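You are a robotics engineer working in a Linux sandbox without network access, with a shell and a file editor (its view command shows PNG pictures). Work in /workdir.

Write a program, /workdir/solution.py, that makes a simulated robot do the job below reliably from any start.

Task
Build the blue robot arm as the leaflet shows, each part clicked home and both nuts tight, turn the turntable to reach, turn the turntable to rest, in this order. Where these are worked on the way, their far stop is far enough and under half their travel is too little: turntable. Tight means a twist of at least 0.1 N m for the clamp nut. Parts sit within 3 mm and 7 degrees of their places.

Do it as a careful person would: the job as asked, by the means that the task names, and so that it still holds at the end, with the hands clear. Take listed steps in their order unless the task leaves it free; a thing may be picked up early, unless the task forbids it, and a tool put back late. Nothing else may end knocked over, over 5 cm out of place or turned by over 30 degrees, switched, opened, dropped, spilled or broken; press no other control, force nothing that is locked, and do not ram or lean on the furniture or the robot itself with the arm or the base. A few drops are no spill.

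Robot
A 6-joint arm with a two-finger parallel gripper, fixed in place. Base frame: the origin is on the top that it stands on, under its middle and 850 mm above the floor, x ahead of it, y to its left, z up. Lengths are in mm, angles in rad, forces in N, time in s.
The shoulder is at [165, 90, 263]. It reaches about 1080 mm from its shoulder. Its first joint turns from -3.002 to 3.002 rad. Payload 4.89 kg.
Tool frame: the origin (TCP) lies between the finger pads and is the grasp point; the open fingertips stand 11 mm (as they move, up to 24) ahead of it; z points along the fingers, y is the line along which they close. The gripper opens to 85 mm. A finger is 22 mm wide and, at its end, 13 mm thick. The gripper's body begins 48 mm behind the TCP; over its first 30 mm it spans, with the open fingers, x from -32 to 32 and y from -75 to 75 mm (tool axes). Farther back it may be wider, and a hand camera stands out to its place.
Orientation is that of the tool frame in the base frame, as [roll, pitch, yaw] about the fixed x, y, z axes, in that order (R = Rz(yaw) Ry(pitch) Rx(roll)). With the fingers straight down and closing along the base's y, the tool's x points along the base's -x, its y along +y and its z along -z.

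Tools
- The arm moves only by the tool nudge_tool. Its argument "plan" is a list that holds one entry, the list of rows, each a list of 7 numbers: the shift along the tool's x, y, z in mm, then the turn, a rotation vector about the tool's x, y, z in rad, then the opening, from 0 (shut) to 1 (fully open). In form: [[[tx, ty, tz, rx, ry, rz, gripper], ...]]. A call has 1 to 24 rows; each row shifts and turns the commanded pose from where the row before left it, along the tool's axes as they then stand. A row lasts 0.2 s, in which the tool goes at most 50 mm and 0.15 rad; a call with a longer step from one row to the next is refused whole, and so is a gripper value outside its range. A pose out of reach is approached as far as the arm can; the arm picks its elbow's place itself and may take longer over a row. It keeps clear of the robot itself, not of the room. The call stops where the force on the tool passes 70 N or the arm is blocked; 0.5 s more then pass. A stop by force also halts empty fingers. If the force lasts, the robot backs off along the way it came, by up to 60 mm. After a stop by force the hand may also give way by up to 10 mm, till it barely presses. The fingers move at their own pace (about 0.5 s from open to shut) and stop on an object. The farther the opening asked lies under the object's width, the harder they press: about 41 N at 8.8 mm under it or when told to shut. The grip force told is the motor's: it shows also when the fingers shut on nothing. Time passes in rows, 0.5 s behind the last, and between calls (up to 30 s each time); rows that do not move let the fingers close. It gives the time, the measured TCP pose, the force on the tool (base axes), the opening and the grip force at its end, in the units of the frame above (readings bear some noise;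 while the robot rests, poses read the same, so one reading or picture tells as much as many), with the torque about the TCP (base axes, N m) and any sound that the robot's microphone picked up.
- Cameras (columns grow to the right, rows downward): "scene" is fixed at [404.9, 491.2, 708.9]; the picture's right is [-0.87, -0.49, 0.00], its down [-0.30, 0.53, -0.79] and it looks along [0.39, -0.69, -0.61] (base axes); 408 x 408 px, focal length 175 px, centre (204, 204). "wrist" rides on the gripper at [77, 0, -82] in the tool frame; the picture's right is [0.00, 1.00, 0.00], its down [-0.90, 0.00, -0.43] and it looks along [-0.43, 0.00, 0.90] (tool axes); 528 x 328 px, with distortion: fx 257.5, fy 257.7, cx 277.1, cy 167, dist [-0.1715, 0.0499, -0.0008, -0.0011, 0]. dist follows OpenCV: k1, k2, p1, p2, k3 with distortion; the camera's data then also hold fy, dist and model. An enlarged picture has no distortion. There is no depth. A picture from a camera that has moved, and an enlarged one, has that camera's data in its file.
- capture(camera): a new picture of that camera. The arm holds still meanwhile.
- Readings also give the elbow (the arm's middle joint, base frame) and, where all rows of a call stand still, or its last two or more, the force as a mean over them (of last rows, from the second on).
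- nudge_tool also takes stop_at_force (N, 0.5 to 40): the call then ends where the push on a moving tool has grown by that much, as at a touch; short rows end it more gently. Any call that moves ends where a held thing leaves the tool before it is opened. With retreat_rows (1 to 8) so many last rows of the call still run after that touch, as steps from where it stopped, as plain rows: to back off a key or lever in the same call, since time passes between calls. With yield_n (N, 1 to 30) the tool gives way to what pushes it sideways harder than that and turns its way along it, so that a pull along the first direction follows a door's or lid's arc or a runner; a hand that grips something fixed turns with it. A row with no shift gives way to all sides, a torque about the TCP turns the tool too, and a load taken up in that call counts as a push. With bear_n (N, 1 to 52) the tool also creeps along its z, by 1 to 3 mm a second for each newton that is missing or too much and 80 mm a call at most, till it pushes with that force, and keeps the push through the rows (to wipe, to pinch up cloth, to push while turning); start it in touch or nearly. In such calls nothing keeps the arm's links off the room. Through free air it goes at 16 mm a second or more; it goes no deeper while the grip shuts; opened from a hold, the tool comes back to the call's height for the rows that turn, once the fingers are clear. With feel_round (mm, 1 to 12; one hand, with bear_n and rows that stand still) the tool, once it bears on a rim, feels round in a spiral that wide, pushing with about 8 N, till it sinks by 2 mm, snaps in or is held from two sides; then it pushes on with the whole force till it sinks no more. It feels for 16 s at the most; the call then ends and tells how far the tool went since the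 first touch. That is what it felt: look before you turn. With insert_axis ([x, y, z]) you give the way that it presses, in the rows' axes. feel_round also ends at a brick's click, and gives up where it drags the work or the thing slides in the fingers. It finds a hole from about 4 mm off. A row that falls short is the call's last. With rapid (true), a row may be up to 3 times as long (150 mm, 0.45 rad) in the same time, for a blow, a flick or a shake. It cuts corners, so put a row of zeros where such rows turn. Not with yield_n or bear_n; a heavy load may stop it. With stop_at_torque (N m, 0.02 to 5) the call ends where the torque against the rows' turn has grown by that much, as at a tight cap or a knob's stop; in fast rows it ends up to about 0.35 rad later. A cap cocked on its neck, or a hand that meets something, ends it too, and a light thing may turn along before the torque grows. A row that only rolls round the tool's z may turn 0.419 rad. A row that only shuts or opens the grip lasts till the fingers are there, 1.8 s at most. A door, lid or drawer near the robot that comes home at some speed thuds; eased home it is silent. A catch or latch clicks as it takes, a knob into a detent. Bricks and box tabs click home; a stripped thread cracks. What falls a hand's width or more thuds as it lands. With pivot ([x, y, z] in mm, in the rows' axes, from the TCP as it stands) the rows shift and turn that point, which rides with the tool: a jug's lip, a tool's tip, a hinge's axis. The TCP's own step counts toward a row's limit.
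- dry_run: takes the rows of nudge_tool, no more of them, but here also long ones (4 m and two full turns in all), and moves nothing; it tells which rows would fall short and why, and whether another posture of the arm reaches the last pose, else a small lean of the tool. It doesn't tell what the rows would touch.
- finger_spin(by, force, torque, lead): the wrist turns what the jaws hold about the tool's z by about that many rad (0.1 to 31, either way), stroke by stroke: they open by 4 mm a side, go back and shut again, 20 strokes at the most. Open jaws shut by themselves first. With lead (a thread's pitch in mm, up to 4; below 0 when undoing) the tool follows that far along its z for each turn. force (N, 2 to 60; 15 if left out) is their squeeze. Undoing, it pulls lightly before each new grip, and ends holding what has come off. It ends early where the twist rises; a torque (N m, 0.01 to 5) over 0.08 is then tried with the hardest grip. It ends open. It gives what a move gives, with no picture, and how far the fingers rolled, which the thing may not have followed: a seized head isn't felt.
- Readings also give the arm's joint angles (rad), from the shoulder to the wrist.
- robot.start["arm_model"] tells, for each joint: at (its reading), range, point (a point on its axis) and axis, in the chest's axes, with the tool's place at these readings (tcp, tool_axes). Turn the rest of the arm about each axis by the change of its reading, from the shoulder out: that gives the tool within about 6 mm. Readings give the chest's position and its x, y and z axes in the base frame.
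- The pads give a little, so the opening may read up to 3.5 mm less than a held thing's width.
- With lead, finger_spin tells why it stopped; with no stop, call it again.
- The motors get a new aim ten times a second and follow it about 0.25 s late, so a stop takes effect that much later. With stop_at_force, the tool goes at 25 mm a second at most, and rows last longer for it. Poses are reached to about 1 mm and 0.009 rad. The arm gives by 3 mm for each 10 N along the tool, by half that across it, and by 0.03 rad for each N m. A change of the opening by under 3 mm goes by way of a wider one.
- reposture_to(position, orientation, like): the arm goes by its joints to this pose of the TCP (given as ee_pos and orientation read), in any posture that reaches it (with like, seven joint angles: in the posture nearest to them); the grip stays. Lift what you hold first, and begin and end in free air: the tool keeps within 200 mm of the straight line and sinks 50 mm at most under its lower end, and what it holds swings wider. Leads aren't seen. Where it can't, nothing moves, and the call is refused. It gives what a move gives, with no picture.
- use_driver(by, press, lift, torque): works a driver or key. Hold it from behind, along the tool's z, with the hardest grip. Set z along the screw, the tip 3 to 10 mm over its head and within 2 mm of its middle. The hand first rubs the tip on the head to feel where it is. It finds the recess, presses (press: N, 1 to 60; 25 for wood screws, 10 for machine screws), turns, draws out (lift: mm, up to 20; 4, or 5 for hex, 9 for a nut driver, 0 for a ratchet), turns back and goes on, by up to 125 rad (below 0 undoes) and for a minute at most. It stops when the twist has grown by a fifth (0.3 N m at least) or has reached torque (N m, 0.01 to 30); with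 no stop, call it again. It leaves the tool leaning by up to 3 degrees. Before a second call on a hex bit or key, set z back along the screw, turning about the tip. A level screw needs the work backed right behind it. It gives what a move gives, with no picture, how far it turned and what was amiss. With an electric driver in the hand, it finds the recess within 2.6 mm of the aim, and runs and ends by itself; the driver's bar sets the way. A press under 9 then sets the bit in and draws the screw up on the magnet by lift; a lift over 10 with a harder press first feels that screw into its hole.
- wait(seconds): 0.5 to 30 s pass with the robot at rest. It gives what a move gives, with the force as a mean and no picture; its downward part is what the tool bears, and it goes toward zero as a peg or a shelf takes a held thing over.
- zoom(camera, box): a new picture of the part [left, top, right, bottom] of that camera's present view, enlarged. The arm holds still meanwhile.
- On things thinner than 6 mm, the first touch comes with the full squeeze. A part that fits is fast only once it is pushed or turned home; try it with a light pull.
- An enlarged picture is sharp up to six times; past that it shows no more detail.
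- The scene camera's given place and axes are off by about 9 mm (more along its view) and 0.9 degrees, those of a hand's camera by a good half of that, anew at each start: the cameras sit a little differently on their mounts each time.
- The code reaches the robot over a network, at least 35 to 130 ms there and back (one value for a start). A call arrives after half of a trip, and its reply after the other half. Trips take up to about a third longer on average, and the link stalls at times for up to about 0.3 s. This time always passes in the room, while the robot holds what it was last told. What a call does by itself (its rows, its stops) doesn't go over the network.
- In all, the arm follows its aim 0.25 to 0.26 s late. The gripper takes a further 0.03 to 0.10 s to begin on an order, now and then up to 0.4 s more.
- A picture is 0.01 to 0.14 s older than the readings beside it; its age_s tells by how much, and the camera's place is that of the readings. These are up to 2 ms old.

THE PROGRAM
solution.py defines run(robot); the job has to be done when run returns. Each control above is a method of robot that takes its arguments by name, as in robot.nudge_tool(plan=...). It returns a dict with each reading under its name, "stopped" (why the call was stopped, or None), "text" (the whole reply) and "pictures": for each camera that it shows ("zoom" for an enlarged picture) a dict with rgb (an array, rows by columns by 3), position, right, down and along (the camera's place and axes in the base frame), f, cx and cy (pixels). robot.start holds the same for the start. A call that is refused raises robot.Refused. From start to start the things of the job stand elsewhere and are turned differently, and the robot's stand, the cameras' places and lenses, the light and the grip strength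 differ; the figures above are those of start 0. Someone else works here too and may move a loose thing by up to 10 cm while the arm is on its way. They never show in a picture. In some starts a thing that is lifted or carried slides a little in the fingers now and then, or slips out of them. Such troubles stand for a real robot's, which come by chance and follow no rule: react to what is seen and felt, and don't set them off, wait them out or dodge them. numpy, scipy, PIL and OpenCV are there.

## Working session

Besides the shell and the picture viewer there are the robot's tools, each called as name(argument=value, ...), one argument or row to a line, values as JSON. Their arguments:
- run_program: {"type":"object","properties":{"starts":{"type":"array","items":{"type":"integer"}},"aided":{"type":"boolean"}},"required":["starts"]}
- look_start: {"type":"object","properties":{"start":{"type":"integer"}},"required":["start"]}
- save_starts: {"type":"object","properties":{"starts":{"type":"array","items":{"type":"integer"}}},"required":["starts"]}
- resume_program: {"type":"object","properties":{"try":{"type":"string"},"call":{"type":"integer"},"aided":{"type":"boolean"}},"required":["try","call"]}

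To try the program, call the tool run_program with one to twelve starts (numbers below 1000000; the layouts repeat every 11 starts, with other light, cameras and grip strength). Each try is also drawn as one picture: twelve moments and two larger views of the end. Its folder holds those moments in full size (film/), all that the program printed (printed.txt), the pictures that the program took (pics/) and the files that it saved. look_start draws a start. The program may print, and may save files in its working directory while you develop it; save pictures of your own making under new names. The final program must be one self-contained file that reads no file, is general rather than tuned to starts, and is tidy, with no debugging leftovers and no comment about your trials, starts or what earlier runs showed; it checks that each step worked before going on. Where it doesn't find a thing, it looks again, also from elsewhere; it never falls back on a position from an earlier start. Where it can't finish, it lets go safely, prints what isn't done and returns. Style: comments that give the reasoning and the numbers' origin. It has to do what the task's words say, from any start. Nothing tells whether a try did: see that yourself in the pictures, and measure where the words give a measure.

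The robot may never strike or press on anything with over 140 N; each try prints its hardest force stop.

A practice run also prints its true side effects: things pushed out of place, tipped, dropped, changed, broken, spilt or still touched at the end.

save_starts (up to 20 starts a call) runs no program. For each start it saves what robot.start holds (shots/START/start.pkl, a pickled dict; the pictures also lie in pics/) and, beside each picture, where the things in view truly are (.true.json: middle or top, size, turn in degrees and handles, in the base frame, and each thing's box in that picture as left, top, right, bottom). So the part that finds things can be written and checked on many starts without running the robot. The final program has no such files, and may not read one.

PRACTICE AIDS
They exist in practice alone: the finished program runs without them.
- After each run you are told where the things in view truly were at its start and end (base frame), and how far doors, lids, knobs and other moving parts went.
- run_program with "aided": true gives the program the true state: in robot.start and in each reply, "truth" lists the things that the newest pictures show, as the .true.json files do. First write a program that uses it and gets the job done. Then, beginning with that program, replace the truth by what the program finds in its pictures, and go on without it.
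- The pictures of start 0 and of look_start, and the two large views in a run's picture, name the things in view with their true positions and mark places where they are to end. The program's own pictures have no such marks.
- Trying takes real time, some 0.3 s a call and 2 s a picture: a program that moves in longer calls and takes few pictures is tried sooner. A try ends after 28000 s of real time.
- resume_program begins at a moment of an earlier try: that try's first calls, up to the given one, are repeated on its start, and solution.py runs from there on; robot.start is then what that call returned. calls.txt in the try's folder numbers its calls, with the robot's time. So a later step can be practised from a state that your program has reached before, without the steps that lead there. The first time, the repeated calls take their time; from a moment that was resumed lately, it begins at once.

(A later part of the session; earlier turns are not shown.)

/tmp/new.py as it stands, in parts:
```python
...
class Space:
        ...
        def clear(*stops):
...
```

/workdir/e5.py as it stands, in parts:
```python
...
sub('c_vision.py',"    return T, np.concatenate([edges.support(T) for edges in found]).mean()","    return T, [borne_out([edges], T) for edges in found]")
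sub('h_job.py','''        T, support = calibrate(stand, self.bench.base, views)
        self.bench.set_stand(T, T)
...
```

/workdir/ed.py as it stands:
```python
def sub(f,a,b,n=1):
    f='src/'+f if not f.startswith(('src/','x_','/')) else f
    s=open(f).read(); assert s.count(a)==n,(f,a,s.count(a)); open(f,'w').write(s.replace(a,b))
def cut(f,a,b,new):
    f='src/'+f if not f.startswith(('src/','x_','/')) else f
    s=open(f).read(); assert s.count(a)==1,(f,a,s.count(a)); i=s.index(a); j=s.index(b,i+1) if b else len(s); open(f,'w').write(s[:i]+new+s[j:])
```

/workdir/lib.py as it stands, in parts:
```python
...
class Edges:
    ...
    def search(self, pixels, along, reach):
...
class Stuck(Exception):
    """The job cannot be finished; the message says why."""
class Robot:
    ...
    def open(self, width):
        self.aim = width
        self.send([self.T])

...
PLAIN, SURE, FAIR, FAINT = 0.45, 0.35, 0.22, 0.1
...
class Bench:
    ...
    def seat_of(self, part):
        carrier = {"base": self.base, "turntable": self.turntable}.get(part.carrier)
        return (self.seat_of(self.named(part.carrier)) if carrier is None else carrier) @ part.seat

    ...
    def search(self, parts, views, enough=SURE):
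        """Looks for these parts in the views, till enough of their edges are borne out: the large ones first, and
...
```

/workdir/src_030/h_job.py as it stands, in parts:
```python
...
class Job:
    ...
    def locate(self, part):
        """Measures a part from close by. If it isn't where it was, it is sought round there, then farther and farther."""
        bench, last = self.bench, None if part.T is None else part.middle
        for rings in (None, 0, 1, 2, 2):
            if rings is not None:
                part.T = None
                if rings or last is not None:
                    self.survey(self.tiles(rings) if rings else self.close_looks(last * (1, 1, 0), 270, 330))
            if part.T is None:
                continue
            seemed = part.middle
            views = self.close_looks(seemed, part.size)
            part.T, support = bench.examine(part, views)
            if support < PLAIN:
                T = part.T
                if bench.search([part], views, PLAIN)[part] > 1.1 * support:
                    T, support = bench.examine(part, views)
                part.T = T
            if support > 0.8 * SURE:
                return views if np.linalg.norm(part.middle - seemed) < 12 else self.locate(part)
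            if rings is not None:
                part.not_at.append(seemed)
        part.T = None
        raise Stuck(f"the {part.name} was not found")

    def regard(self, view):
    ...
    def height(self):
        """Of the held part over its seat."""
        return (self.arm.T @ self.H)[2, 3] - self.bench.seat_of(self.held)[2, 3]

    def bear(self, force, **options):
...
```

View /workdir/m.png

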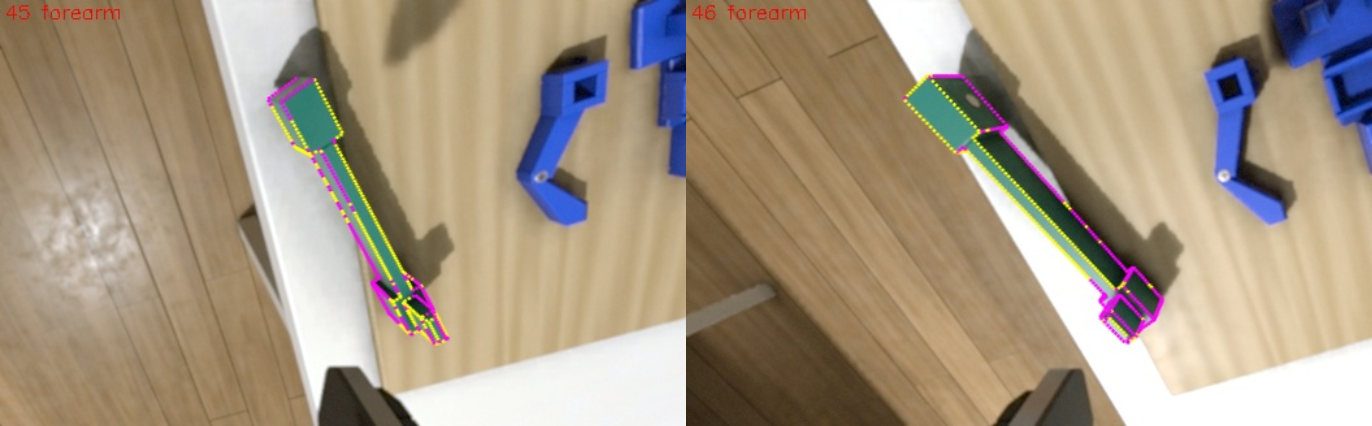

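```bash
cd /workdir; python - <<'E'
from ed import *
sub('h_job.py','''        """Measures a part from close by. If it isn't where it was, it is sought round there, then farther and farther."""
        bench, last = self.bench, None if part.T is None else part.middle
''','''        """Measures a part from close by. If it isn't where it was, it is sought round there, then farther and farther.

        In deep shade few edges show: a fair match will do if it comes up again where the part was, or if none is better.
        """
        bench, last, best = self.bench, None if part.T is None else part.middle, (None, FAIR, None)
''')
sub('h_job.py','''            if support > 0.8 * SURE:
                return views if np.linalg.norm(part.middle - seemed) < 12 else self.locate(part)
            if rings is not None:
                part.not_at.append(seemed)
        part.T = None
        raise Stuck(f"the {part.name} was not found")
''','''            if support > (FAIR if rings == 0 and np.linalg.norm(part.middle - last) < 5 else 0.8 * SURE):
                return views if np.linalg.norm(part.middle - seemed) < 12 else self.locate(part)
            best = max(best, (part.T, support, views), key=score_of)
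            if rings is not None:
                part.not_at.append(seemed)
        part.T, _, views = best
        if part.T is None:
            raise Stuck(f"the {part.name} was not found")
        part.not_at.clear()
        return views
''')
E
awk '/== control board/{f=1} /== left/{f=0} f' runs/032_start60/log.txt | cut -c1-170 | grep -v "track\|search" | head -40; echo; awk '/== claw plate/{f=1} /== claw servo/{f=0} f' runs/032_start61/log.txt | cut -c1-170 | head -40; echo;  awk '/== clamp bar/{f=1} /== left/{f=0} f' runs/032_start65/log.txt | cut -c1-170 | head -50
```

```text
 161 == control board  rt 496 cpu 100
 170   examine 0.43 [896.8  50.3   8. ][-0.   0.  87.9] moved 0.4 0.00 ['o5', 'o6']
 170   take w35.8+12 tip[-10.   0.   5.] dir[ 0.  0. -1.] lean 0 roll -1.6 cost 2.3 seat 
 196   holds w35.8 21N [ 0.1  0.  -0.2][ 0.  -0.3  0. ]
 204   regard 0.16 0.46 drift 0.9 [-0.3 -0.4 -3. ][-0.2  2.4  0.3] SLIP
 204   SETBACK as it is held now, the fingers would be in the way
 204   parking [610.3   4.8   9. ][0. 0. 0.] [610.3   4.8   8. ][0. 0. 0.]
 216   regard 0.33 0.41 drift 0.2 [-0.3 -0.1 -0.2][0.1 0.8 0.2] 
 220 == control board  rt 625 cpu 117
 228   examine 0.30 [609.7   3.8   8.1][0.2 0.2 0.9] moved 1.1 0.02 ['o8', 'o9']
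 228   examine 0.48 [614.7   3.9   8. ][0.  0.1 1.1] moved 0.0 0.00 ['o10', 'o11']
 228   take w35.8+12 tip[-10.   0.   5.] dir[ 0.  0. -1.] lean 0 roll -0.3 cost 3.7 seat 
 250   holds w36.0 21N [ 0.6  0.  -0.1][ 0.  -0.1  0. ]
 258   regard 0.33 0.55 drift 0.0 [-0.3 -0.6 -0.2][ 0.2 -0.1  0.1] 
 265      nudge_ {'stop_at_force': 4} h=-0.3 F [ 0.4  0.6 -0.5] w36.0 ['heard: snap', 'stopped in row 6: force']
 265   home True [-0.  -0.1 -0.3][-0.1  0.  -0.2]
 268   sits control board True 0.58 0.59 [-0.2 -0.3  0.5][-0.5  0.3 -0.1] ['o13']
 268 == shoulder servo  rt 719 cpu 127
 278   examine 0.55 [571.6 107.2   5.1][-9.5  5.9 31.9] moved 0.3 0.00 ['o14', 'o15']
 278   take w36.7+12 tip[15.  0. 13.] dir[ 0.  0. -1.] lean 11 roll -0.5 cost 3.2 seat 
 297   holds w38.0 21N [0.6 0.  0.1][ 0. -0.  0.]
 303   regard 0.35 0.55 drift 0.5 [-0.1 -0.6 -0.1][ 0.   0.  -0.2] 
 310      nudge_ {'stop_at_force': 4} h=8.5 F [-0.7 -0.2 -0.2] w38.0 ['stopped in row 4: force']
 312      nudge_ {'bear_n': 10} h=0.2 F [-0.6 -1.   0.7] w38.0 ['the tool went since the first touch: [-0.2, 0.0, -0.7]', 'heard: snap', 'stopped in row 3: it sank and be
 312   home True [-0.  -0.2  0.2][ 0.1  0.2 -0.2]
 316   sits shoulder servo True 0.60 0.57 [-0.  -0.3  0.4][-0.6 -0.3 -0.4] ['o17']
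 316 == clamp bar  rt 790 cpu 134
 330   examine 0.74 [1030.3   36.6    0.1][ 0.  -0.1 98.5] moved 0.2 0.01 ['o18', 'o19']
 330   take w15.9+37 tip[-9.  0.  8.] dir[-0.5  0.  -0.9] lean 30 roll 0.6 cost 6.1 seat twist 0.70
 356   SETBACK the fingers shut to 0 mm on it, not to 16
 356 == clamp bar  rt 852 cpu 145
 369   examine 0.24 [1023.9   32.2    0.1][ -0.2   0.1 131.9] moved 2.8 0.12 ['o20', 'o21']
 369   examine 0.83 [1019.7   29.     0.1][ -0.2   0.  123. ] moved 0.0 0.00 ['o22', 'o23']
 369   take w15.9+12 tip[-16.   0.   5.] dir[ 0.3  0.  -1. ] lean 15 roll 0.9 cost 4.4 seat 
 384   holds w15.9 22N [0.6 0.  0.4][ 0.  -0.2  0. ]
 392   regard 0.48 0.74 drift 0.2 [-0.  -0.6  0. ][ 0.2 -0.2  0.3] 
 398      nudge_ {'stop_at_force': 4} h=7.6 F [ 0.5 -0.3  0.8] w15.9 ['stopped in row 7: force']
 404      nudge_ {'bear_n': 10} h=-0.5 F [ 0.8 -1.1  0.4] w15.9 ['the tool went since the first touch: [2.0, 0.1, -0.2]', 'stopped in row 3: it sank and bears again, or i
 404   home True [ 0.6  0.7 -0.5][-0.4  0.4  0.1]
 407   sits clamp bar True 0.58 0.60 [0.1 0.7 0.8][-0.   0.4  0.3] ['o25']

1036 == claw plate  rt 2016 cpu 233
1047   examine 0.60 [812.   77.4   8.2][ 0.1 -0.2 89.6] moved 0.2 0.01 ['o48', 'o49']
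1047   take w13.8+12 tip[ 0.  0. 10.] dir[ 0.  0. -1.] lean 0 roll -1.6 cost 0.8 seat 
1067   holds w14.0 38N [-0.   0.   0.3][0.  0.1 0. ]
1072      nudge_ {} h=53.9 F [ 0.5 -0.1 -1. ] w0.0 ['heard: thud', 'stopped in row 8: the held thing left the tool']
1072   SETBACK it slipped out of the fingers
1072 == claw plate  rt 2058 cpu 237
1084   examine 0.00 [780.2 133.8   0.5][0.8 1.1 9.3] moved 2.3 0.10 ['o50', 'o51']
1084   search 2 {'claw plat': 0.0}
1103   search 2 {'claw plat': 0.51}
1115   examine 0.59 [720.   24.5   8.1][-0.2  0.  20.5] moved 0.3 0.00 ['o52', 'o53']
1115   take w13.8+12 tip[ 4.  0. 14.] dir[ 0.5  0.  -0.9] lean 30 roll -0.6 cost 1.9 seat 
1130   holds w14.1 38N [ 0.   0.  -0.6][ 0.  -0.2  0. ]
1132   SETBACK it slipped out of the fingers
1132 == claw plate  rt 2145 cpu 252
1133      nudge_ {} [726.3  84.   79. ] F [-0.8 -0.2  0.6] w0.0 ['stopped in row 1: the held thing left the tool']
1133   SETBACK the arm stopped on its way: stopped in row 1: the held thing left the tool; the commanded pose is now the measured one
1133 == claw plate  rt 2147 cpu 252
1142   examine 0.11 [752.1  85.1   9.3][-3.6 -1.1 11.6] moved 3.8 0.09 ['o54', 'o55']
1142   search 2 {'claw plat': 0.57}
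1142   examine 0.57 [729.7  73.5   8. ][ 0.1  0.  17.7] moved 0.0 0.00 ['o56', 'o57']
1153   examine 0.62 [729.7  73.4   8.1][-0.1 -0.1 17.6] moved 0.0 0.00 ['o58', 'o59']
1153   take w13.8+12 tip[ 0.  0. 10.] dir[ 0.  0. -1.] lean 0 roll -0.4 cost 2.3 seat 
1169   holds w13.9 37N [ 0.4  0.  -0.5][0.  0.1 0. ]
1179   regard 0.36 0.55 drift 0.1 [-0.1 -0.6 -0.1][0.2 0.  0.1] 
1179   track 0.41 [-0.3  0.3  0. ][ 0.  0. -0.] angle -1.2 ['o60']
1188      nudge_ {'stop_at_force': 4} h=0.1 F [0.  1.3 1.1] w13.9 ['heard: snap', 'stopped in row 17: force']
1188   home True [ 1.  -0.5  0.1][0.2 0.1 0.2]
1192   sits claw plate True 0.64 0.65 [ 0.3 -0.  -0.2][-0.   0.5 -0.1] ['o61']

 246 == clamp bar  rt 557 cpu 66
 256   examine 0.69 [415.5 100.3   0.1][-0.4  0.  61.1] moved 0.4 0.01 ['o13', 'o14']
 256   take w15.9+12 tip[0. 0. 3.] dir[ 0.  0. -1.] lean 0 roll -1.2 cost 1.5 seat 
 271   holds w16.1 22N [-1.1  0.  -0.2][0. 0. 0.]
 276      nudge_ {} h=111.3 F [-0.5  0.3  0.6] w0.0 ['stopped in row 11: the held thing left the tool']
 276   SETBACK it slipped out of the fingers
 276 == clamp bar  rt 604 cpu 70
 284   examine 0.14 [866.9 224.3  68.6][ -0.1   0.1 178.8] moved 1.5 0.02 ['o15', 'o16']
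 284   search 2 {'clamp bar': 0.63}
 284   examine 0.58 [931.8 105.6   7.1][-88.7   0.8  -5.2] moved 1.3 0.07 ['o17', 'o18']
 293   examine 0.67 [931.5 106.3   8.1][-90.5   0.1  -4.6] moved 1.2 0.03 ['o19', 'o20']
 293   take w7.8+12 tip[-20.   3.   4.] dir[0. 1. 0.] lean 0 roll 0.1 cost 20.5 PARK 
 317   holds w8.0 22N [0.9 0.  0. ][ 0. -0.  0.]
 317   parking [694.1  24.5  15.9][-90.   0.  90.] [694.1  24.5  15.9][-90.   0.  90.]
 326   regard 0.47 0.73 drift 0.3 [-0.1  0.5 -0.1][-0.1  0.3 -0.2] 
 329      nudge_ {'stop_at_force': 3} h=-73.0 F [0.  0.2 0.7] w8.0 ['stopped in row 10: force']
 331 == clamp bar  rt 729 cpu 87
 340   examine 0.58 [696.5  23.3  16.1][-90.    0.1  89.9] moved 2.7 0.00 ['o21', 'o22']
 340   take w7.8+12 tip[-17.   3.   4.] dir[ 0.7 -0.7  0. ] lean 45 roll 0.9 cost 14.1 PARK 
 386   holds w7.9 22N [0.6 0.  0.1][0.  0.3 0. ]
 386   parking [682.1  38.6  41.6][  0.   51.6 120. ] [690.2  24.5   8.1][  0.   0. -60.]
 391   regard 0.48 0.63 drift 0.1 [ 0.3 -0.3  0.2][-0.  -0.1 -0.1] 
 394      nudge_ {'stop_at_force': 3} h=-47.1 F [ 0.2 -0.9 -0.1] w7.9 ['stopped in row 10: force']
 397 == clamp bar  rt 885 cpu 128
 405   examine 0.18 [685.5  19.9   8.1][  0.1  -0.  -65.1] moved 6.6 0.09 ['o23', 'o24']
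 405   search 2 {'clamp bar': 0.72}
 405   examine 0.72 [680.3  18.    8.1][  0.1  -0.  106. ] moved 0.0 0.00 ['o25', 'o26']
 405   take w15.9+12 tip[0. 0. 5.] dir[0. 0. 1.] lean 0 roll 1.1 cost 1.7 seat 
 422   holds w15.9 22N [-0.2  0.  -0.1][0.  0.1 0. ]
 429   regard 0.43 0.55 drift 0.1 [ 0.2 -0.5  0.1][ 0.   0.2 -0. ] 
 429   track 0.55 [-0.1 -0.2  0. ][0. 0. 0.] angle -0.2 ['o27']
 435      nudge_ {'stop_at_force': 4} h=22.2 F [ 0.  -0.4  0.1] w15.9 ['stopped in row 4: force']
 448      nudge_ {'bear_n': 10} h=7.6 F [ 1.5  3.2 -0.2] w15.9 ['the tool went since the first touch: [-2.0, -0.5, -0.3]', 'stopped in row 3: it sank and bears again, or 
 465      nudge_ {'bear_n': 15} h=7.2 F [12.6 -2.1  5.2] w15.9 ['the tool went since the first touch: [-0.9, 0.3, -0.4]']
 482      nudge_ {'bear_n': 22} h=6.0 F [ 0.3 -0.6  8.3] w15.9 ['the tool went since the first touch: [1.2, 0.5, -0.9]']
 482   home False [-1.8  0.   6. ][-179.3   -2.  -177.1]
 485   regard 0.34 0.58 drift 0.9 [-0.7 -0.3 -0.6][ 0.  -2.2 -0.2] 
 485   track 0.55 [-0.5 -0.2  0. ][0.  0.  1.5] angle 1.3 ['o28']
 492      nudge_ {'stop_at_force': 4} h=6.8 F [-0.9 -0.5  0.3] w15.9 ['stopped in row 10: force']
 510      nudge_ {'bear_n': 10} h=6.1 F [-2.4 -4.1  8. ] w15.9 ['the tool went since the first touch: [-0.4, 0.8, -0.4]']
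 517      nudge_ {'bear_n': 15} h=6.0 F [-0.5  0.5  1.5] w15.9 ['the tool went since the first touch: [-0.2, 0.0, -0.1]', 'stopped in row 3: it sank and bears again, or i
 534      nudge_ {'bear_n': 22} h=6.1 F [5.3 4.6 7.8] w15.9 ['the tool went since the first touch: [-1.6, -1.4, -0.1]']
 534   home False [-1.7 -0.5  6.1][-179.6   -0.5 -177.4]
 535      nudge_ {'stop_at_force': 10} h=6.2 F [ 3.3  1.6 -0.3] w15.9 ['stopped in row 3: force']
 539   regard 0.34 0.58 drift 1.1 [-0.6  0.1 -0.6][ 0.  -1.6 -0.2] 
 539   track 0.53 [-1.3  0.1  0. ][0.  0.  2.9] angle 4.2 ['o29']
 545      nudge_ {'stop_at_force': 4} h=21.9 F [-1.2  0.3  0. ] w15.9 ['stopped in row 3: force']
 563      nudge_ {'bear_n': 10} h=6.7 F [1.7 0.4 0. ] w15.9 ['the tool went since the first touch: [-0.2, -1.3, -0.2]', 'stopped in row 3: it sank and bears again, or is 
 580      nudge_ {'bear_n': 15} h=6.5 F [1.6 2.1 7. ] w15.9 ['the tool went since the first touch: [-0.4, 0.8, -0.1]']
 585      nudge_ {'bear_n': 22} h=6.6 F [-1.3  0.5  3.3] w15.9 ['the tool went since the first touch: [2.0, 0.8, 0.0]', 'stopped in row 3: it sank and bears again, or is 
```

```bash
cd /workdir; cat > t47.py <<'E'
import glob,re
for f in sorted(glob.glob('runs/0[23]*_start*/log.txt')):
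    if int(f[5:8])<28: continue
    cur=None; out=[]
    for l in open(f):
        if '==' in l: cur=l.split('==')[1].split('  ')[0].replace('ASIDE','').split(' rt')[0].strip()
        if cur!='clamp bar': continue
        if ' examine ' in l: ex=re.findall(r'-?\d+\.?\d*',l.split('][')[1])[0]
        if ' take ' in l: out.append('| roll%s tip%s'%(ex,l.split('tip')[1].split(']')[0].replace(' ','')))
        m=re.search(r"(stop_at_force': 4|bear_n': \d+)\} h=(\S+)",l)
        if m: out.append(('t' if 'stop' in m[1] else 'b')+m[2])
        if ' home ' in l: out.append('%s%s'%(l.split()[2][0],re.sub(r' +',' ',l[l.index('['):].strip())))
    print(f[5:17],' '.join(out)[:260])
E
python t47.py
```

```text
028_start32/ | roll-0.3 tip[0.0.3. t18.1 b2.1 b1.9 b1.9 F[-0.3 0.5 1.9][-0.5 1.5 1. ]
028_start33/ | roll-0. tip[10.0.3. t0.8 T[-0.1 0.4 0.8][ -0.1 0.5 -179.8]
028_start34/ | roll1.1 tip[20.0.8. | roll0. tip[0.0.3. t0.5 T[-0.3 0.2 0.5][ 0. -0. 0.2]
028_start35/ | roll0.1 tip[0.0.3. t0.8 T[ 0.4 -0.7 0.8][ 0. -0.1 -0.1]
028_start36/ | roll-2.5 tip[0.0.3. t0.7 T[0.3 0.7 0.7][ -0. 0. 179.9]
028_start37/ | roll0. tip[0.0.3. t0.2 T[0.8 0.5 0.2][ 0.2 0.2 -0.2]
028_start38/ | roll-0.1 tip[-9.0.8. | roll-0. tip[-0.0.5. t0.4 T[ 0.5 -0.2 0.4][-0.4 -0.1 -0.4]
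028_start39/ | roll-0.5 tip[0.0.3. t0.6 T[-0.2 0.5 0.6][-0.3 0.2 -0. ]
028_start40/ | roll-0. tip[0.0.3. t0.5 T[ 0.1 -0.5 0.5][ 0.2 -0.3 -179.6]
028_start41/ | roll-0.1 tip[0.0.3. t4.1 b-0.0 T[ 0. 1.1 -0. ][0.9 0.5 0.9]
028_start42/ | roll-2.9 tip[-5.0.3. t0.5 T[0.2 0.5 0.5][ -0.2 -0.2 179.6]
029_start43/ | roll-0.6 tip[0.0.3. t1.0 T[-0.2 -0.2 1. ][ -0.1 0.2 179.8]
029_start44/ | roll-0.2 tip[10.0.3. t0.7 T[ 0.3 -0.2 0.7][ -0.2 0.3 179.9]
029_start45/ | roll1.2 tip[20.0.8. | roll-1. tip[0.0.3. t1.3 T[0.2 0.7 1.3][-0.2 -0.2 0.2]
029_start46/ | roll-0.3 tip[0.0.3. t0.8 T[ 0.3 -0. 0.8][-0.1 -0.2 -0.2]
029_start47/ | roll-2.1 tip[-5.0.3. t0.1 T[-0.1 -0.7 0.1][ -0.2 -0.1 -179.8]
029_start48/ | roll0.6 tip[0.0.3. t0.7 T[ 0.1 -0. 0.7][-0.1 -0.1 0.1]
029_start49/ | roll0.5 tip[-9.0.8. | roll0.1 tip[4.0.8. t9.7 b1.0 T[-2. -1.3 1. ][ 0.5 -1. 0.3]
029_start50/ | roll-0.4 tip[0.0.3. t1.3 T[ 0.4 -0.1 1.3][-0.1 -0.4 -0.4]
029_start51/ 
029_start52/ | roll-0.1 tip[0.0.3. t1.2 T[ 0.7 -0.4 1.2][ 0.2 -0. -0.2]
029_start53/ | roll-2.7 tip[-5.0.3. t0.1 T[-0.4 -0.3 0.1][ -0.3 0.1 -180. ]
030_start46/ | roll-0.1 tip[0.0.3. t0.7 T[0.5 0.5 0.7][ 0.1 -0.2 0.1]
030_start51/ | roll0.1 tip[0.0.3. t0.5 T[0.9 0.3 0.5][ 0.1 0. -179.8]
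030_start54/ | roll0.2 tip[0.0.3. t0.1 T[ 0.8 -0. 0.1][ 0.1 0.2 -179.8]
030_start55/ | roll-0.3 tip[10.0.3. t0.4 T[-0.4 -0.8 0.4][ -0.1 -0.1 -180. ]
030_start56/ | roll0.5 tip[20.0.8. | roll-0.1 tip[0.0.3. t0.4 T[0.1 0.5 0.4][ 0.1 0.1 -0.1]
030_start57/ | roll-0.4 tip[0.0.3. t14.7 b0.2 T[0.7 0.6 0.2][-0.2 0.5 0.2]
030_start58/ 
030_start59/ 
032_start58/ | roll-2.4 tip[0.0.3. t0.8 T[0.4 0.7 0.8][ 0.2 -0.1 -0.1]
032_start59/ | roll0.4 tip[0.0.3. t0.5 T[-0.4 0.1 0.5][ -0.3 -0.2 180. ]
032_start60/ | roll0. tip[-9.0.8. | roll-0.2 tip[-16.0.5. t7.6 b-0.5 T[ 0.6 0.7 -0.5][-0.4 0.4 0.1]
032_start61/ | roll-0.4 tip[0.0.3. t0.7 T[-0.6 0.7 0.7][ -0.2 0.2 179.9]
032_start62/ | roll0.1 tip[0.0.3. t-0.1 T[-0.2 -0.1 -0.1][ 0.1 0.1 179.8]
032_start63/ | roll0.1 tip[0.0.3. t0.8 T[-0.3 -0.2 0.8][ 0.1 -0.1 0.1]
032_start64/ | roll-2.6 tip[-5.0.3. t-0.0 T[-0.2 -0.5 -0. ][ -0. 0.1 -179.9]
032_start65/ | roll-0.4 tip[0.0.3. | roll-90.5 tip[-20.3.4. | roll-90. tip[-17.3.4. | roll0.1 tip[0.0.5. t22.2 b7.6 b7.2 b6.0 F[-1.8 0. 6. ][-179.3 -2. -177.1] t6.8 b6.1 b6.0 b6.1 F[-1.7 -0.5 6.1][-179.6 -0.5 -177.4] t21.9 b6.7 b6.5 b6.6 F[2.2 0.1 6.6][-178.8 1.5 177.6] t2
032_start66/ | roll0.2 tip[10.0.3. t0.9 T[-0.8 0.2 0.9][ -0.1 -0.2 179.6]
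032_start67/ | roll-0.2 tip[-8.0.10. t14.7 b-0.0 T[ 0.9 1. -0. ][ 0.3 -0.1 -179.8]
032_start68/ | roll-0.4 tip[0.0.3. t0.5 T[-0.1 0. 0.5][ 0.1 0.2 -0.1]
```

```bash
cd /workdir; python - <<'E'
from ed import *
sub('h_job.py','''        """Of the held part over its seat."""
        return (self.arm.T @ self.H)[2, 3] - self.bench.seat_of(self.held)[2, 3]
''','''        """Of the held part's foot over its seat; one that is alike on both sides may be held either way up."""
        return min((self.arm.T @ self.H @ S)[2, 3] for S in self.held.symmetries) - self.bench.seat_of(self.held)[2, 3]
''')
E
grep -n "self.H\b" src/h_job.py | wc -l; ./mk.sh x_log.py x_drop.py; python -c "import solution"
```

```text
17
```

run_program(
  starts=[62,24,25,26,27,28,30,31],
  aided=true,
)

```text
start 62: the program ran to its end; ended at 689 s after 438 calls; force stops 0; side effects: none; picture: runs/033_start62/film.png
truly, at the start (base frame, mm): robot arm base middle [867.0, 200.0, 31.0], turned -3.0 degrees; clamp bar middle [858.0, 41.0, 9.0], turned -179.0 degrees; control board middle [965.0, 53.0, 10.0], turned 121.0 degrees; battery pack middle [619.0, -89.0, 18.0], turned 79.0 degrees; shoulder servo middle [519.0, 128.0, 19.0], turned 85.0 degrees; clamp nut middle [308.0, 65.0, 7.0], turned 26.0 degrees; upper arm middle [421.0, 69.0, 27.0], turned 110.0 degrees; elbow servo middle [358.0, -35.0, 18.0], turned -103.0 degrees; servo clip middle [555.0, -46.0, 21.0], turned 121.0 degrees; forearm middle [719.0, -85.0, 28.0], turned -164.0 degrees; claw plate middle [712.0, 56.0, 19.0], turned 3.0 degrees; claw servo middle [459.0, -100.0, 15.0], turned -61.0 degrees; claw finger middle [722.0, 0.0, 14.0], turned 179.0 degrees; claw finger middle [604.0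, 105.0, 10.0], turned -167.0 degrees; turntable middle [851.0, 204.0, 68.0], turned to 0.0 degrees (shut 0.0, open 120.0); robot arm leaflet middle [562.0, 409.0, 133.0], turned -1.0 degrees
truly, at the end (base frame, mm): robot arm base middle [867.0, 200.0, 31.0], turned -3.0 degrees; clamp bar middle [852.0, 217.0, 93.0], turned 176.0 degrees; battery pack middle [951.0, 227.0, 22.0], turned -4.0 degrees; shoulder servo middle [851.0, 202.0, 88.0], turned -4.0 degrees; clamp nut middle [798.0, 4.0, 15.0], turned 179.0 degrees; upper arm middle [421.0, 69.0, 27.0], turned 110.0 degrees; elbow servo middle [358.0, -35.0, 18.0], turned -103.0 degrees; servo clip middle [555.0, -46.0, 21.0], turned 121.0 degrees; forearm middle [719.0, -85.0, 28.0], turned -164.0 degrees; claw plate middle [712.0, 56.0, 19.0], turned 3.0 degrees; claw servo middle [459.0, -100.0, 15.0], turned -61.0 degrees; claw finger middle [722.0, 0.0, 14.0], turned 179.0 degrees; claw finger middle [596.0, 104.0, 12.0], turned -94.0 degrees; turntable middle [851.0, 204.0, 68.0], turned to 0.0 degrees (shut 0.0, open 120.0); plywood parts board middle [610.0, 5.0, 12.0], turned 0.0 degrees
truly, parts that move: turntable turns from 0 (shut) to 120 (open) degrees: 0 at the start, 0 to 0 on the way, 0 at the end; wire drawer slides from 0 (shut) to 118 (open) mm: 0 at the start, 0 to 0 on the way, 0 at the end; fifth-lowest-row far-right drawer slides from 0 (shut) to 118 (open) mm: 4 at the start, 4 to 4 on the way, 4 at the end; servo horn turns from -92 (shut) to 92 (open) degrees: -0 at the start, -0 to -0 on the way, -0 at the end; servo tester switch turns from -12 (shut) to 12 (open) degrees: -12 at the start, -12 to -12 on the way, -12 at the end
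control board: it no longer lies where it did
control board: it slipped out of the fingers
shoulder servo: it slipped out of the fingers
clamp bar: it slipped out of the fingers
Giving up the clamp bar was not found
Not done: the clamp bar is not in; the left clamp nut is not in; the right clamp nut is not in; the upper arm is not in; the elbow servo is not in; the servo clip is not in; the forearm is not in; the claw plate is not in; the claw servo is not in; the green claw finger is not in; the blue claw finger is not in; the turntable was not turned to REACH; the turntable was not turned back to REST.

start 24: the program ran to its end; ended at 1706 s after 968 calls; force stops 0; side effects: none; picture: runs/033_start24/film.png
truly, at the start (base frame, mm): robot arm base middle [885.0, 205.0, 31.0], turned 0.0 degrees; clamp bar middle [447.0, -101.0, 4.0], turned -5.0 degrees; control board middle [914.0, 78.0, 18.0], turned -80.0 degrees; battery pack middle [861.0, -67.0, 19.0], turned 19.0 degrees; shoulder servo middle [426.0, 126.0, 19.0], turned 71.0 degrees; clamp nut middle [934.0, -23.0, 15.0], turned 81.0 degrees; clamp nut middle [592.0, -109.0, 7.0], turned -123.0 degrees; upper arm middle [521.0, 110.0, 23.0], turned 91.0 degrees; elbow servo middle [584.0, 62.0, 26.0], turned -168.0 degrees; servo clip middle [666.0, 127.0, 13.0], turned -2.0 degrees; forearm middle [505.0, -35.0, 28.0], turned -30.0 degrees; claw plate middle [830.0, 70.0, 19.0], turned 148.0 degrees; claw servo middle [683.0, 40.0, 23.0], turned 179.0 degrees; claw finger middle [696.0, -15.0, 14.0], turned 24.0 degrees; claw finger middle [735.0, 118.0, 11.0], turned 83.0 degrees; turntable middle [869.0, 208.0, 68.0], turned to 0.0 degrees (shut 0.0, open 120.0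)
truly, at the end (base frame, mm): robot arm base middle [884.0, 205.0, 31.0], turned 0.0 degrees; clamp bar middle [868.0, 222.0, 93.0], turned 0.0 degrees; control board middle [967.0, 183.0, 26.0], turned 0.0 degrees; battery pack middle [966.0, 237.0, 22.0], turned 0.0 degrees; shoulder servo middle [868.0, 207.0, 88.0], turned 0.0 degrees; clamp nut middle [902.0, 221.0, 104.0], turned 48.0 degrees; clamp nut middle [834.0, 221.0, 104.0], turned -96.0 degrees; upper arm middle [848.0, 198.0, 145.0], turned 0.0 degrees; elbow servo middle [846.0, 193.0, 209.0], turned 0.0 degrees; servo clip middle [846.0, 207.0, 199.0], turned 179.0 degrees; forearm middle [788.0, 176.0, 228.0], turned 0.0 degrees; claw plate middle [711.0, 176.0, 242.0], turned 0.0 degrees; claw servo middle [711.0, 176.0, 251.0], turned 0.0 degrees; claw finger middle [659.0, 193.0, 242.0], turned 0.0 degrees; claw finger middle [659.0, 159.0, 242.0], turned -1.0 degrees; turntable middle [868.0, 208.0, 68.0], turned to 0.0 degrees (shut 0.0, open 120.0)
truly, parts that move: turntable turns from 0 (shut) to 120 (open) degrees: 0 at the start, 0 to 120 on the way, 0 at the end
battery pack: it slipped out of the fingers
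solution.py:2428: UserWarning: Gimbal lock detected. Setting third angle to zero since it is not possible to uniquely determine all angles.
  if after: after(self,r,c,*a,**k)
clamp bar: it slipped out of the fingers
left clamp nut: it slipped out of the fingers
right clamp nut: it slipped out of the fingers
upper arm: it slipped out of the fingers
servo clip: it slipped out of the fingers
claw plate: it slipped out of the fingers
The arm is built, and was turned to REACH and back to REST.

start 25: the program ran to its end; ended at 2038 s after 1082 calls; force stops 0; side effects: none; picture: runs/033_start25/film.png
truly, at the start (base frame, mm): robot arm base middle [771.0, -481.0, 31.0], turned -45.0 degrees; clamp bar middle [552.0, -410.0, 11.0], turned 29.0 degrees; control board middle [595.0, -583.0, 18.0], turned 61.0 degrees; battery pack middle [567.0, -658.0, 19.0], turned 131.0 degrees; shoulder servo middle [476.0, -607.0, 25.0], turned 137.0 degrees; clamp nut middle [533.0, -507.0, 15.0], turned 121.0 degrees; clamp nut middle [285.0, -224.0, 7.0], turned -34.0 degrees; upper arm middle [352.0, -327.0, 25.0], turned -2.0 degrees; elbow servo middle [490.0, -346.0, 24.0], turned 173.0 degrees; servo clip middle [494.0, -472.0, 21.0], turned 35.0 degrees; forearm middle [372.0, -434.0, 28.0], turned 62.0 degrees; claw plate middle [835.0, -706.0, 11.0], turned 170.0 degrees; claw servo middle [614.0, -436.0, 15.0], turned -63.0 degrees; claw finger middle [735.0, -653.0, 6.0], turned -55.0 degrees; claw finger middle [664.0, -537.0, 14.0], turned 177.0 degrees; turntable middle [762.0, -467.0, 68.0], turned to 0.0 degrees (shut 0.0, open 120.0)
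truly, at the end (base frame, mm): robot arm base middle [771.0, -480.0, 31.0], turned -45.0 degrees; clamp bar middle [771.0, -458.0, 93.0], turned -45.0 degrees; control board middle [814.0, -554.0, 26.0], turned -44.0 degrees; battery pack middle [852.0, -515.0, 22.0], turned -45.0 degrees; shoulder servo middle [760.0, -467.0, 88.0], turned -44.0 degrees; clamp nut middle [795.0, -481.0, 104.0], turned 113.0 degrees; clamp nut middle [746.0, -433.0, 104.0], turned -30.0 degrees; upper arm middle [740.0, -459.0, 145.0], turned -45.0 degrees; elbow servo middle [735.0, -462.0, 209.0], turned -45.0 degrees; servo clip middle [745.0, -452.0, 199.0], turned 134.0 degrees; forearm middle [681.0, -433.0, 228.0], turned -45.0 degrees; claw plate middle [627.0, -379.0, 242.0], turned -45.0 degrees; claw servo middle [627.0, -379.0, 251.0], turned -45.0 degrees; claw finger middle [602.0, -330.0, 242.0], turned -45.0 degrees; claw finger middle [578.0, -354.0, 242.0], turned -45.0 degrees; turntable middle [762.0, -466.0, 68.0], turned to 0.0 degrees (shut 0.0, open 120.0)
truly, parts that move: turntable turns from 0 (shut) to 120 (open) degrees: 0 at the start, 0 to 120 on the way, 0 at the end
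control board: it slipped out of the fingers
shoulder servo: it slipped out of the fingers
upper arm: the fingers met something on their way to it
servo clip: it slipped out of the fingers
forearm: it slipped out of the fingers
claw plate: it slipped out of the fingers
claw plate: the arm stopped on its way: stopped in row 1: the held thing left the tool; the commanded pose is now the measured one
claw plate: it slipped out of the fingers
green claw finger: it slipped out of the fingers
The arm is built, and was turned to REACH and back to REST.

start 26: the program ran to its end; ended at 1479 s after 813 calls; force stops 0; side effects: none; picture: runs/033_start26/film.png
truly, at the start (base frame, mm): robot arm base middle [885.0, 205.0, 31.0], turned 0.0 degrees; clamp bar middle [719.0, 1.0, 12.0], turned -143.0 degrees; control board middle [674.0, 128.0, 10.0], turned 13.0 degrees; battery pack middle [1052.0, -49.0, 11.0], turned -68.0 degrees; shoulder servo middle [811.0, -84.0, 27.0], turned -88.0 degrees; clamp nut middle [474.0, 12.0, 7.0], turned 162.0 degrees; clamp nut middle [748.0, -110.0, 7.0], turned -57.0 degrees; upper arm middle [459.0, 78.0, 23.0], turned 79.0 degrees; elbow servo middle [418.0, 21.0, 18.0], turned -163.0 degrees; servo clip middle [568.0, -16.0, 21.0], turned -152.0 degrees; forearm middle [632.0, -118.0, 7.0], turned -165.0 degrees; claw plate middle [1022.0, 65.0, 11.0], turned -161.0 degrees; claw servo middle [803.0, 9.0, 23.0], turned 121.0 degrees; claw finger middle [974.0, -27.0, 6.0], turned -7.0 degrees; claw finger middle [848.0, 71.0, 14.0], turned 73.0 degrees; turntable middle [869.0, 208.0, 68.0], turned to 0.0 degrees (shut 0.0, open 120.0)
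truly, at the end (base frame, mm): robot arm base middle [885.0, 205.0, 31.0], turned 0.0 degrees; clamp bar middle [869.0, 221.0, 93.0], turned 180.0 degrees; control board middle [968.0, 184.0, 26.0], turned 0.0 degrees; battery pack middle [967.0, 238.0, 21.0], turned -1.0 degrees; shoulder servo middle [869.0, 207.0, 88.0], turned 0.0 degrees; clamp nut middle [835.0, 221.0, 104.0], turned 58.0 degrees; clamp nut middle [903.0, 222.0, 104.0], turned -15.0 degrees; upper arm middle [848.0, 199.0, 145.0], turned 0.0 degrees; elbow servo middle [846.0, 193.0, 209.0], turned 0.0 degrees; servo clip middle [846.0, 208.0, 199.0], turned 0.0 degrees; forearm middle [788.0, 175.0, 228.0], turned 0.0 degrees; claw plate middle [711.0, 175.0, 242.0], turned 0.0 degrees; claw servo middle [711.0, 175.0, 251.0], turned 0.0 degrees; claw finger middle [659.0, 192.0, 242.0], turned 0.0 degrees; claw finger middle [659.0, 158.0, 242.0], turned 0.0 degrees; turntable middle [869.0, 209.0, 68.0], turned to 0.0 degrees (shut 0.0, open 120.0)
truly, parts that move: turntable turns from 0 (shut) to 120 (open) degrees: 0 at the start, 0 to 120 on the way, 0 at the end
forearm: it slipped out of the fingers
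claw plate: it slipped out of the fingers
green claw finger: it slipped out of the fingers
The arm is built, and was turned to REACH and back to REST.

start 27: the program ran to its end; ended at 1538 s after 879 calls; force stops 0; side effects: none; picture: runs/033_start27/film.png
truly, at the start (base frame, mm): robot arm base middle [885.0, 205.0, 31.0], turned 0.0 degrees; clamp bar middle [1030.0, 37.0, 4.0], turned 98.0 degrees; control board middle [896.0, 52.0, 18.0], turned 88.0 degrees; battery pack middle [927.0, -17.0, 19.0], turned 38.0 degrees; shoulder servo middle [574.0, 106.0, 25.0], turned 32.0 degrees; clamp nut middle [859.0, -95.0, 7.0], turned -144.0 degrees; clamp nut middle [482.0, 123.0, 7.0], turned 177.0 degrees; upper arm middle [670.0, 117.0, 23.0], turned -54.0 degrees; elbow servo middle [700.0, -16.0, 26.0], turned -65.0 degrees; servo clip middle [447.0, 41.0, 13.0], turned -170.0 degrees; forearm middle [697.0, -97.0, 20.0], turned 175.0 degrees; claw plate middle [793.0, 76.0, 19.0], turned 163.0 degrees; claw servo middle [807.0, -4.0, 23.0], turned -46.0 degrees; claw finger middle [525.0, -13.0, 14.0], turned -70.0 degrees; claw finger middle [805.0, -52.0, 14.0], turned 0.0 degrees; turntable middle [869.0, 208.0, 68.0], turned to 0.0 degrees (shut 0.0, open 120.0)
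truly, at the end (base frame, mm): robot arm base middle [884.0, 206.0, 31.0], turned 0.0 degrees; clamp bar middle [869.0, 223.0, 93.0], turned -180.0 degrees; control board middle [967.0, 184.0, 26.0], turned 0.0 degrees; battery pack middle [966.0, 238.0, 21.0], turned 0.0 degrees; shoulder servo middle [868.0, 207.0, 88.0], turned 1.0 degrees; clamp nut middle [902.0, 222.0, 104.0], turned 107.0 degrees; clamp nut middle [834.0, 222.0, 104.0], turned 159.0 degrees; upper arm middle [848.0, 199.0, 145.0], turned 1.0 degrees; elbow servo middle [846.0, 193.0, 209.0], turned 1.0 degrees; servo clip middle [846.0, 208.0, 199.0], turned 1.0 degrees; forearm middle [788.0, 175.0, 228.0], turned 0.0 degrees; claw plate middle [711.0, 175.0, 242.0], turned 0.0 degrees; claw servo middle [711.0, 175.0, 251.0], turned 0.0 degrees; claw finger middle [659.0, 192.0, 242.0], turned 0.0 degrees; claw finger middle [659.0, 157.0, 242.0], turned 1.0 degrees; turntable middle [868.0, 209.0, 68.0], turned to 0.0 degrees (shut 0.0, open 120.0)
truly, parts that move: turntable turns from 0 (shut) to 120 (open) degrees: 0 at the start, 0 to 120 on the way, 0 at the end
clamp bar: it slipped out of the fingers
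left clamp nut: it slipped out of the fingers
right clamp nut: it slipped out of the fingers
elbow servo: it slipped out of the fingers
servo clip: it slipped out of the fingers
The arm is built, and was turned to REACH and back to REST.

start 28: the program ran to its end; ended at 1925 s after 992 calls; force stops 0; side effects: none; picture: runs/033_start28/film.png
truly, at the start (base frame, mm): robot arm base middle [959.0, 208.0, 31.0], turned -2.0 degrees; clamp bar middle [486.0, 129.0, 4.0], turned -40.0 degrees; control board middle [908.0, 88.0, 18.0], turned -145.0 degrees; battery pack middle [899.0, -88.0, 18.0], turned -49.0 degrees; shoulder servo middle [594.0, 83.0, 27.0], turned -51.0 degrees; clamp nut middle [516.0, 24.0, 15.0], turned 14.0 degrees; upper arm middle [714.0, -48.0, 27.0], turned -24.0 degrees; elbow servo middle [437.0, 13.0, 18.0], turned 30.0 degrees; servo clip middle [410.0, -50.0, 13.0], turned 177.0 degrees; forearm middle [628.0, -50.0, 28.0], turned 176.0 degrees; claw plate middle [812.0, 52.0, 19.0], turned 90.0 degrees; turntable middle [943.0, 212.0, 68.0], turned to 0.0 degrees (shut 0.0, open 120.0); small capacitor middle [452.0, 576.0, 261.0], turned 0.0 degrees; micro servo middle [441.0, 574.0, 211.0], turned 35.0 degrees; fifth-lowest-row far-left drawer middle [441.0, 619.0, 262.0], slid to 0.0 (shut 0.0, open 118.0); relays drawer middle [441.0, 619.0, 307.0], slid to 0.0 (shut 0.0, open 118.0)
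truly, at the end (base frame, mm): robot arm base middle [915.0, 199.0, 31.0], turned -2.0 degrees; clamp bar middle [900.0, 215.0, 93.0], turned -1.0 degrees; control board middle [998.0, 175.0, 26.0], turned -2.0 degrees; battery pack middle [998.0, 229.0, 22.0], turned -2.0 degrees; shoulder servo middle [899.0, 201.0, 88.0], turned -2.0 degrees; clamp nut middle [866.0, 216.0, 104.0], turned -47.0 degrees; clamp nut middle [934.0, 214.0, 104.0], turned 81.0 degrees; upper arm middle [879.0, 193.0, 145.0], turned -2.0 degrees; elbow servo middle [877.0, 187.0, 209.0], turned -2.0 degrees; servo clip middle [877.0, 202.0, 199.0], turned -2.0 degrees; forearm middle [818.0, 172.0, 228.0], turned -2.0 degrees; claw plate middle [741.0, 175.0, 242.0], turned -2.0 degrees; claw servo middle [741.0, 175.0, 251.0], turned -2.0 degrees; claw finger middle [690.0, 194.0, 242.0], turned -2.0 degrees; claw finger middle [688.0, 160.0, 242.0], turned -2.0 degrees; turntable middle [899.0, 202.0, 68.0], turned to 0.0 degrees (shut 0.0, open 120.0)
truly, parts that move: turntable turns from 0 (shut) to 120 (open) degrees: 0 at the start, 0 to 120 on the way, 0 at the end; fifth-lowest-row far-left drawer slides from 0 (shut) to 118 (open) mm: 0 at the start, 0 to 0 on the way, 0 at the end; relays drawer slides from 0 (shut) to 118 (open) mm: 0 at the start, 0 to 0 on the way, 0 at the end; boards drawer slides from 0 (shut) to 118 (open) mm: 0 at the start, 0 to 0 on the way, 0 at the end; proto drawer slides from 0 (shut) to 118 (open) mm: 0 at the start, 0 to 0 on the way, 0 at the end; fifth-lowest-row far-right drawer slides from 0 (shut) to 118 (open) mm: 4 at the start, 4 to 4 on the way, 4 at the end; nuts drawer slides from 0 (shut) to 118 (open) mm: 0 at the start, 0 to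 0 on the way, 0 at the end; bottom-row far-right drawer slides from 0 (shut) to 118 (open) mm: 0 at the start, 0 to 0 on the way, 0 at the end
battery pack: it slipped out of the fingers
control board: it slipped out of the fingers
left clamp nut: it slipped out of the fingers
upper arm: it slipped out of the fingers
elbow servo: it no longer lies where it did
claw servo: it slipped out of the fingers
solution.py:2428: UserWarning: Gimbal lock detected. Setting third angle to zero since it is not possible to uniquely determine all angles.
  if after: after(self,r,c,*a,**k)
The arm is built, and was turned to REACH and back to REST.

start 30: the program ran to its end; ended at 645 s after 351 calls; force stops 0; side effects: none; picture: runs/033_start30/film.png
truly, at the start (base frame, mm): robot arm base middle [885.0, 205.0, 31.0], turned 0.0 degrees; clamp bar middle [562.0, -51.0, 12.0], turned -64.0 degrees; control board middle [877.0, 53.0, 18.0], turned 63.0 degrees; battery pack middle [962.0, 33.0, 15.0], turned 16.0 degrees; shoulder servo middle [575.0, 131.0, 19.0], turned 166.0 degrees; clamp nut middle [995.0, 100.0, 7.0], turned -125.0 degrees; upper arm middle [685.0, 97.0, 27.0], turned -71.0 degrees; elbow servo middle [460.0, 131.0, 18.0], turned 163.0 degrees; servo clip middle [876.0, -69.0, 17.0], turned -112.0 degrees; forearm middle [429.0, -34.0, 20.0], turned -138.0 degrees; claw plate middle [1075.0, 20.0, 11.0], turned 25.0 degrees; claw servo middle [796.0, 93.0, 23.0], turned 43.0 degrees; claw finger middle [713.0, -58.0, 14.0], turned 0.0 degrees; claw finger middle [822.0, -67.0, 14.0], turned -114.0 degrees; turntable middle [869.0, 208.0, 68.0], turned to 0.0 degrees (shut 0.0, open 120.0)
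truly, at the end (base frame, mm): robot arm base middle [885.0, 205.0, 31.0], turned 0.0 degrees; clamp bar middle [562.0, -51.0, 12.0], turned -64.0 degrees; control board middle [968.0, 183.0, 26.0], turned 0.0 degrees; battery pack middle [967.0, 237.0, 22.0], turned 0.0 degrees; shoulder servo middle [865.0, 302.0, 27.0], turned -8.0 degrees; clamp nut middle [726.0, 52.0, 15.0], turned 46.0 degrees; clamp nut middle [995.0, 100.0, 7.0], turned -125.0 degrees; upper arm middle [685.0, 97.0, 27.0], turned -71.0 degrees; elbow servo middle [460.0, 131.0, 18.0], turned 163.0 degrees; servo clip middle [876.0, -69.0, 17.0], turned -112.0 degrees; forearm middle [429.0, -34.0, 20.0], turned -138.0 degrees; claw plate middle [1075.0, 20.0, 11.0], turned 25.0 degrees; claw servo middle [796.0, 93.0, 23.0], turned 43.0 degrees; claw finger middle [713.0, -58.0, 14.0], turned 0.0 degrees; claw finger middle [822.0, -67.0, 14.0], turned -114.0 degrees; turntable middle [869.0, 208.0, 68.0], turned to 0.0 degrees (shut 0.0, open 120.0)
truly, parts that move: turntable turns from 0 (shut) to 120 (open) degrees: 0 at the start, 0 to 0 on the way, 0 at the end; sweep button slides from 0 (shut) to 3 (open) mm: -0 at the start, -0 to -0 on the way, -0 at the end; servo horn turns from -92 (shut) to 92 (open) degrees: -0 at the start, -0 to -0 on the way, -0 at the end
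shoulder servo: it slipped out of the fingers
Giving up the shoulder servo was not found
Not done: the shoulder servo is not in; the clamp bar is not in; the left clamp nut is not in; the right clamp nut is not in; the upper arm is not in; the elbow servo is not in; the servo clip is not in; the forearm is not in; the claw plate is not in; the claw servo is not in; the green claw finger is not in; the blue claw finger is not in; the turntable was not turned to REACH; the turntable was not turned back to REST.

start 31: the program ran to its end; ended at 1590 s after 853 calls; force stops 0; side effects: arm fore on the floor; picture: runs/033_start31/film.png
truly, at the start (base frame, mm): robot arm base middle [885.0, 205.0, 31.0], turned 0.0 degrees; clamp bar middle [703.0, 108.0, 10.0], turned 70.0 degrees; control board middle [1037.0, 71.0, 10.0], turned 175.0 degrees; battery pack middle [889.0, -93.0, 17.0], turned 43.0 degrees; shoulder servo middle [500.0, -73.0, 27.0], turned 164.0 degrees; clamp nut middle [463.0, 123.0, 7.0], turned 25.0 degrees; clamp nut middle [411.0, -20.0, 7.0], turned 136.0 degrees; upper arm middle [444.0, 58.0, 23.0], turned -119.0 degrees; elbow servo middle [601.0, -9.0, 26.0], turned -5.0 degrees; servo clip middle [758.0, -104.0, 13.0], turned -172.0 degrees; forearm middle [596.0, -109.0, 10.0], turned 152.0 degrees; claw plate middle [863.0, 44.0, 19.0], turned 88.0 degrees; claw finger middle [756.0, -3.0, 14.0], turned 4.0 degrees; claw finger middle [994.0, -52.0, 6.0], turned 140.0 degrees; turntable middle [869.0, 208.0, 68.0], turned to 0.0 degrees (shut 0.0, open 120.0); micro servo middle [442.0, 608.0, 211.0], turned -8.0 degrees
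truly, at the end (base frame, mm): robot arm base middle [884.0, 205.0, 31.0], turned 0.0 degrees; clamp bar middle [868.0, 221.0, 93.0], turned 0.0 degrees; battery pack middle [966.0, 238.0, 21.0], turned 0.0 degrees; shoulder servo middle [868.0, 207.0, 88.0], turned 0.0 degrees; clamp nut middle [834.0, 221.0, 104.0], turned 106.0 degrees; clamp nut middle [902.0, 222.0, 104.0], turned 135.0 degrees; upper arm middle [848.0, 198.0, 145.0], turned 0.0 degrees; elbow servo middle [846.0, 193.0, 209.0], turned 0.0 degrees; servo clip middle [846.0, 207.0, 199.0], turned -180.0 degrees; forearm middle [636.0, -293.0, -843.0], turned -77.0 degrees; claw plate middle [863.0, 44.0, 19.0], turned 88.0 degrees; claw servo middle [818.0, 108.0, 15.0], turned 89.0 degrees; claw finger middle [756.0, -3.0, 14.0], turned 4.0 degrees; claw finger middle [994.0, -52.0, 6.0], turned 140.0 degrees; turntable middle [868.0, 208.0, 68.0], turned to 0.1 degrees (shut 0.0, open 120.0); plywood parts board middle [710.0, 5.0, 12.0], turned 0.0 degrees
truly, parts that move: turntable turns from 0 (shut) to 120 (open) degrees: 0 at the start, 0 to 1.2 on the way, 0.1 at the end; fifth-lowest-row far-left drawer slides from 0 (shut) to 118 (open) mm: 0 at the start, 0 to 0 on the way, 0 at the end; fifth-lowest-row far-right drawer slides from 0 (shut) to 118 (open) mm: 4 at the start, 4 to 4 on the way, 4 at the end; sweep button slides from 0 (shut) to 3 (open) mm: -0 at the start, -0 to -0 on the way, -0 at the end; proto drawer slides from 0 (shut) to 118 (open) mm: 0 at the start, 0 to 0 on the way, 0 at the end; motors drawer slides from 0 (shut) to 118 (open) mm: 0 at the start, 0 to 0 on the way, 0 at the end; fifth-lowest-row sixth-from-left drawer slides from 0 (shut) to 118 (open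) mm: 0 at the start, 0 to 0 on the way, 0 at the end; servo horn turns from -92 (shut) to 92 (open) degrees: -0 at the start, -0 to -0 on the way, -0 at the end
control board: it slipped out of the fingers
left clamp nut: it slipped out of the fingers
elbow servo: it slipped out of the fingers
servo clip: it slipped out of the fingers
forearm: it slipped out of the fingers
Giving up the forearm was not found
Not done: the forearm is not in; the claw plate is not in; the claw servo is not in; the green claw finger is not in; the blue claw finger is not in; the turntable was not turned to REACH; the turntable was not turned back to REST.
```

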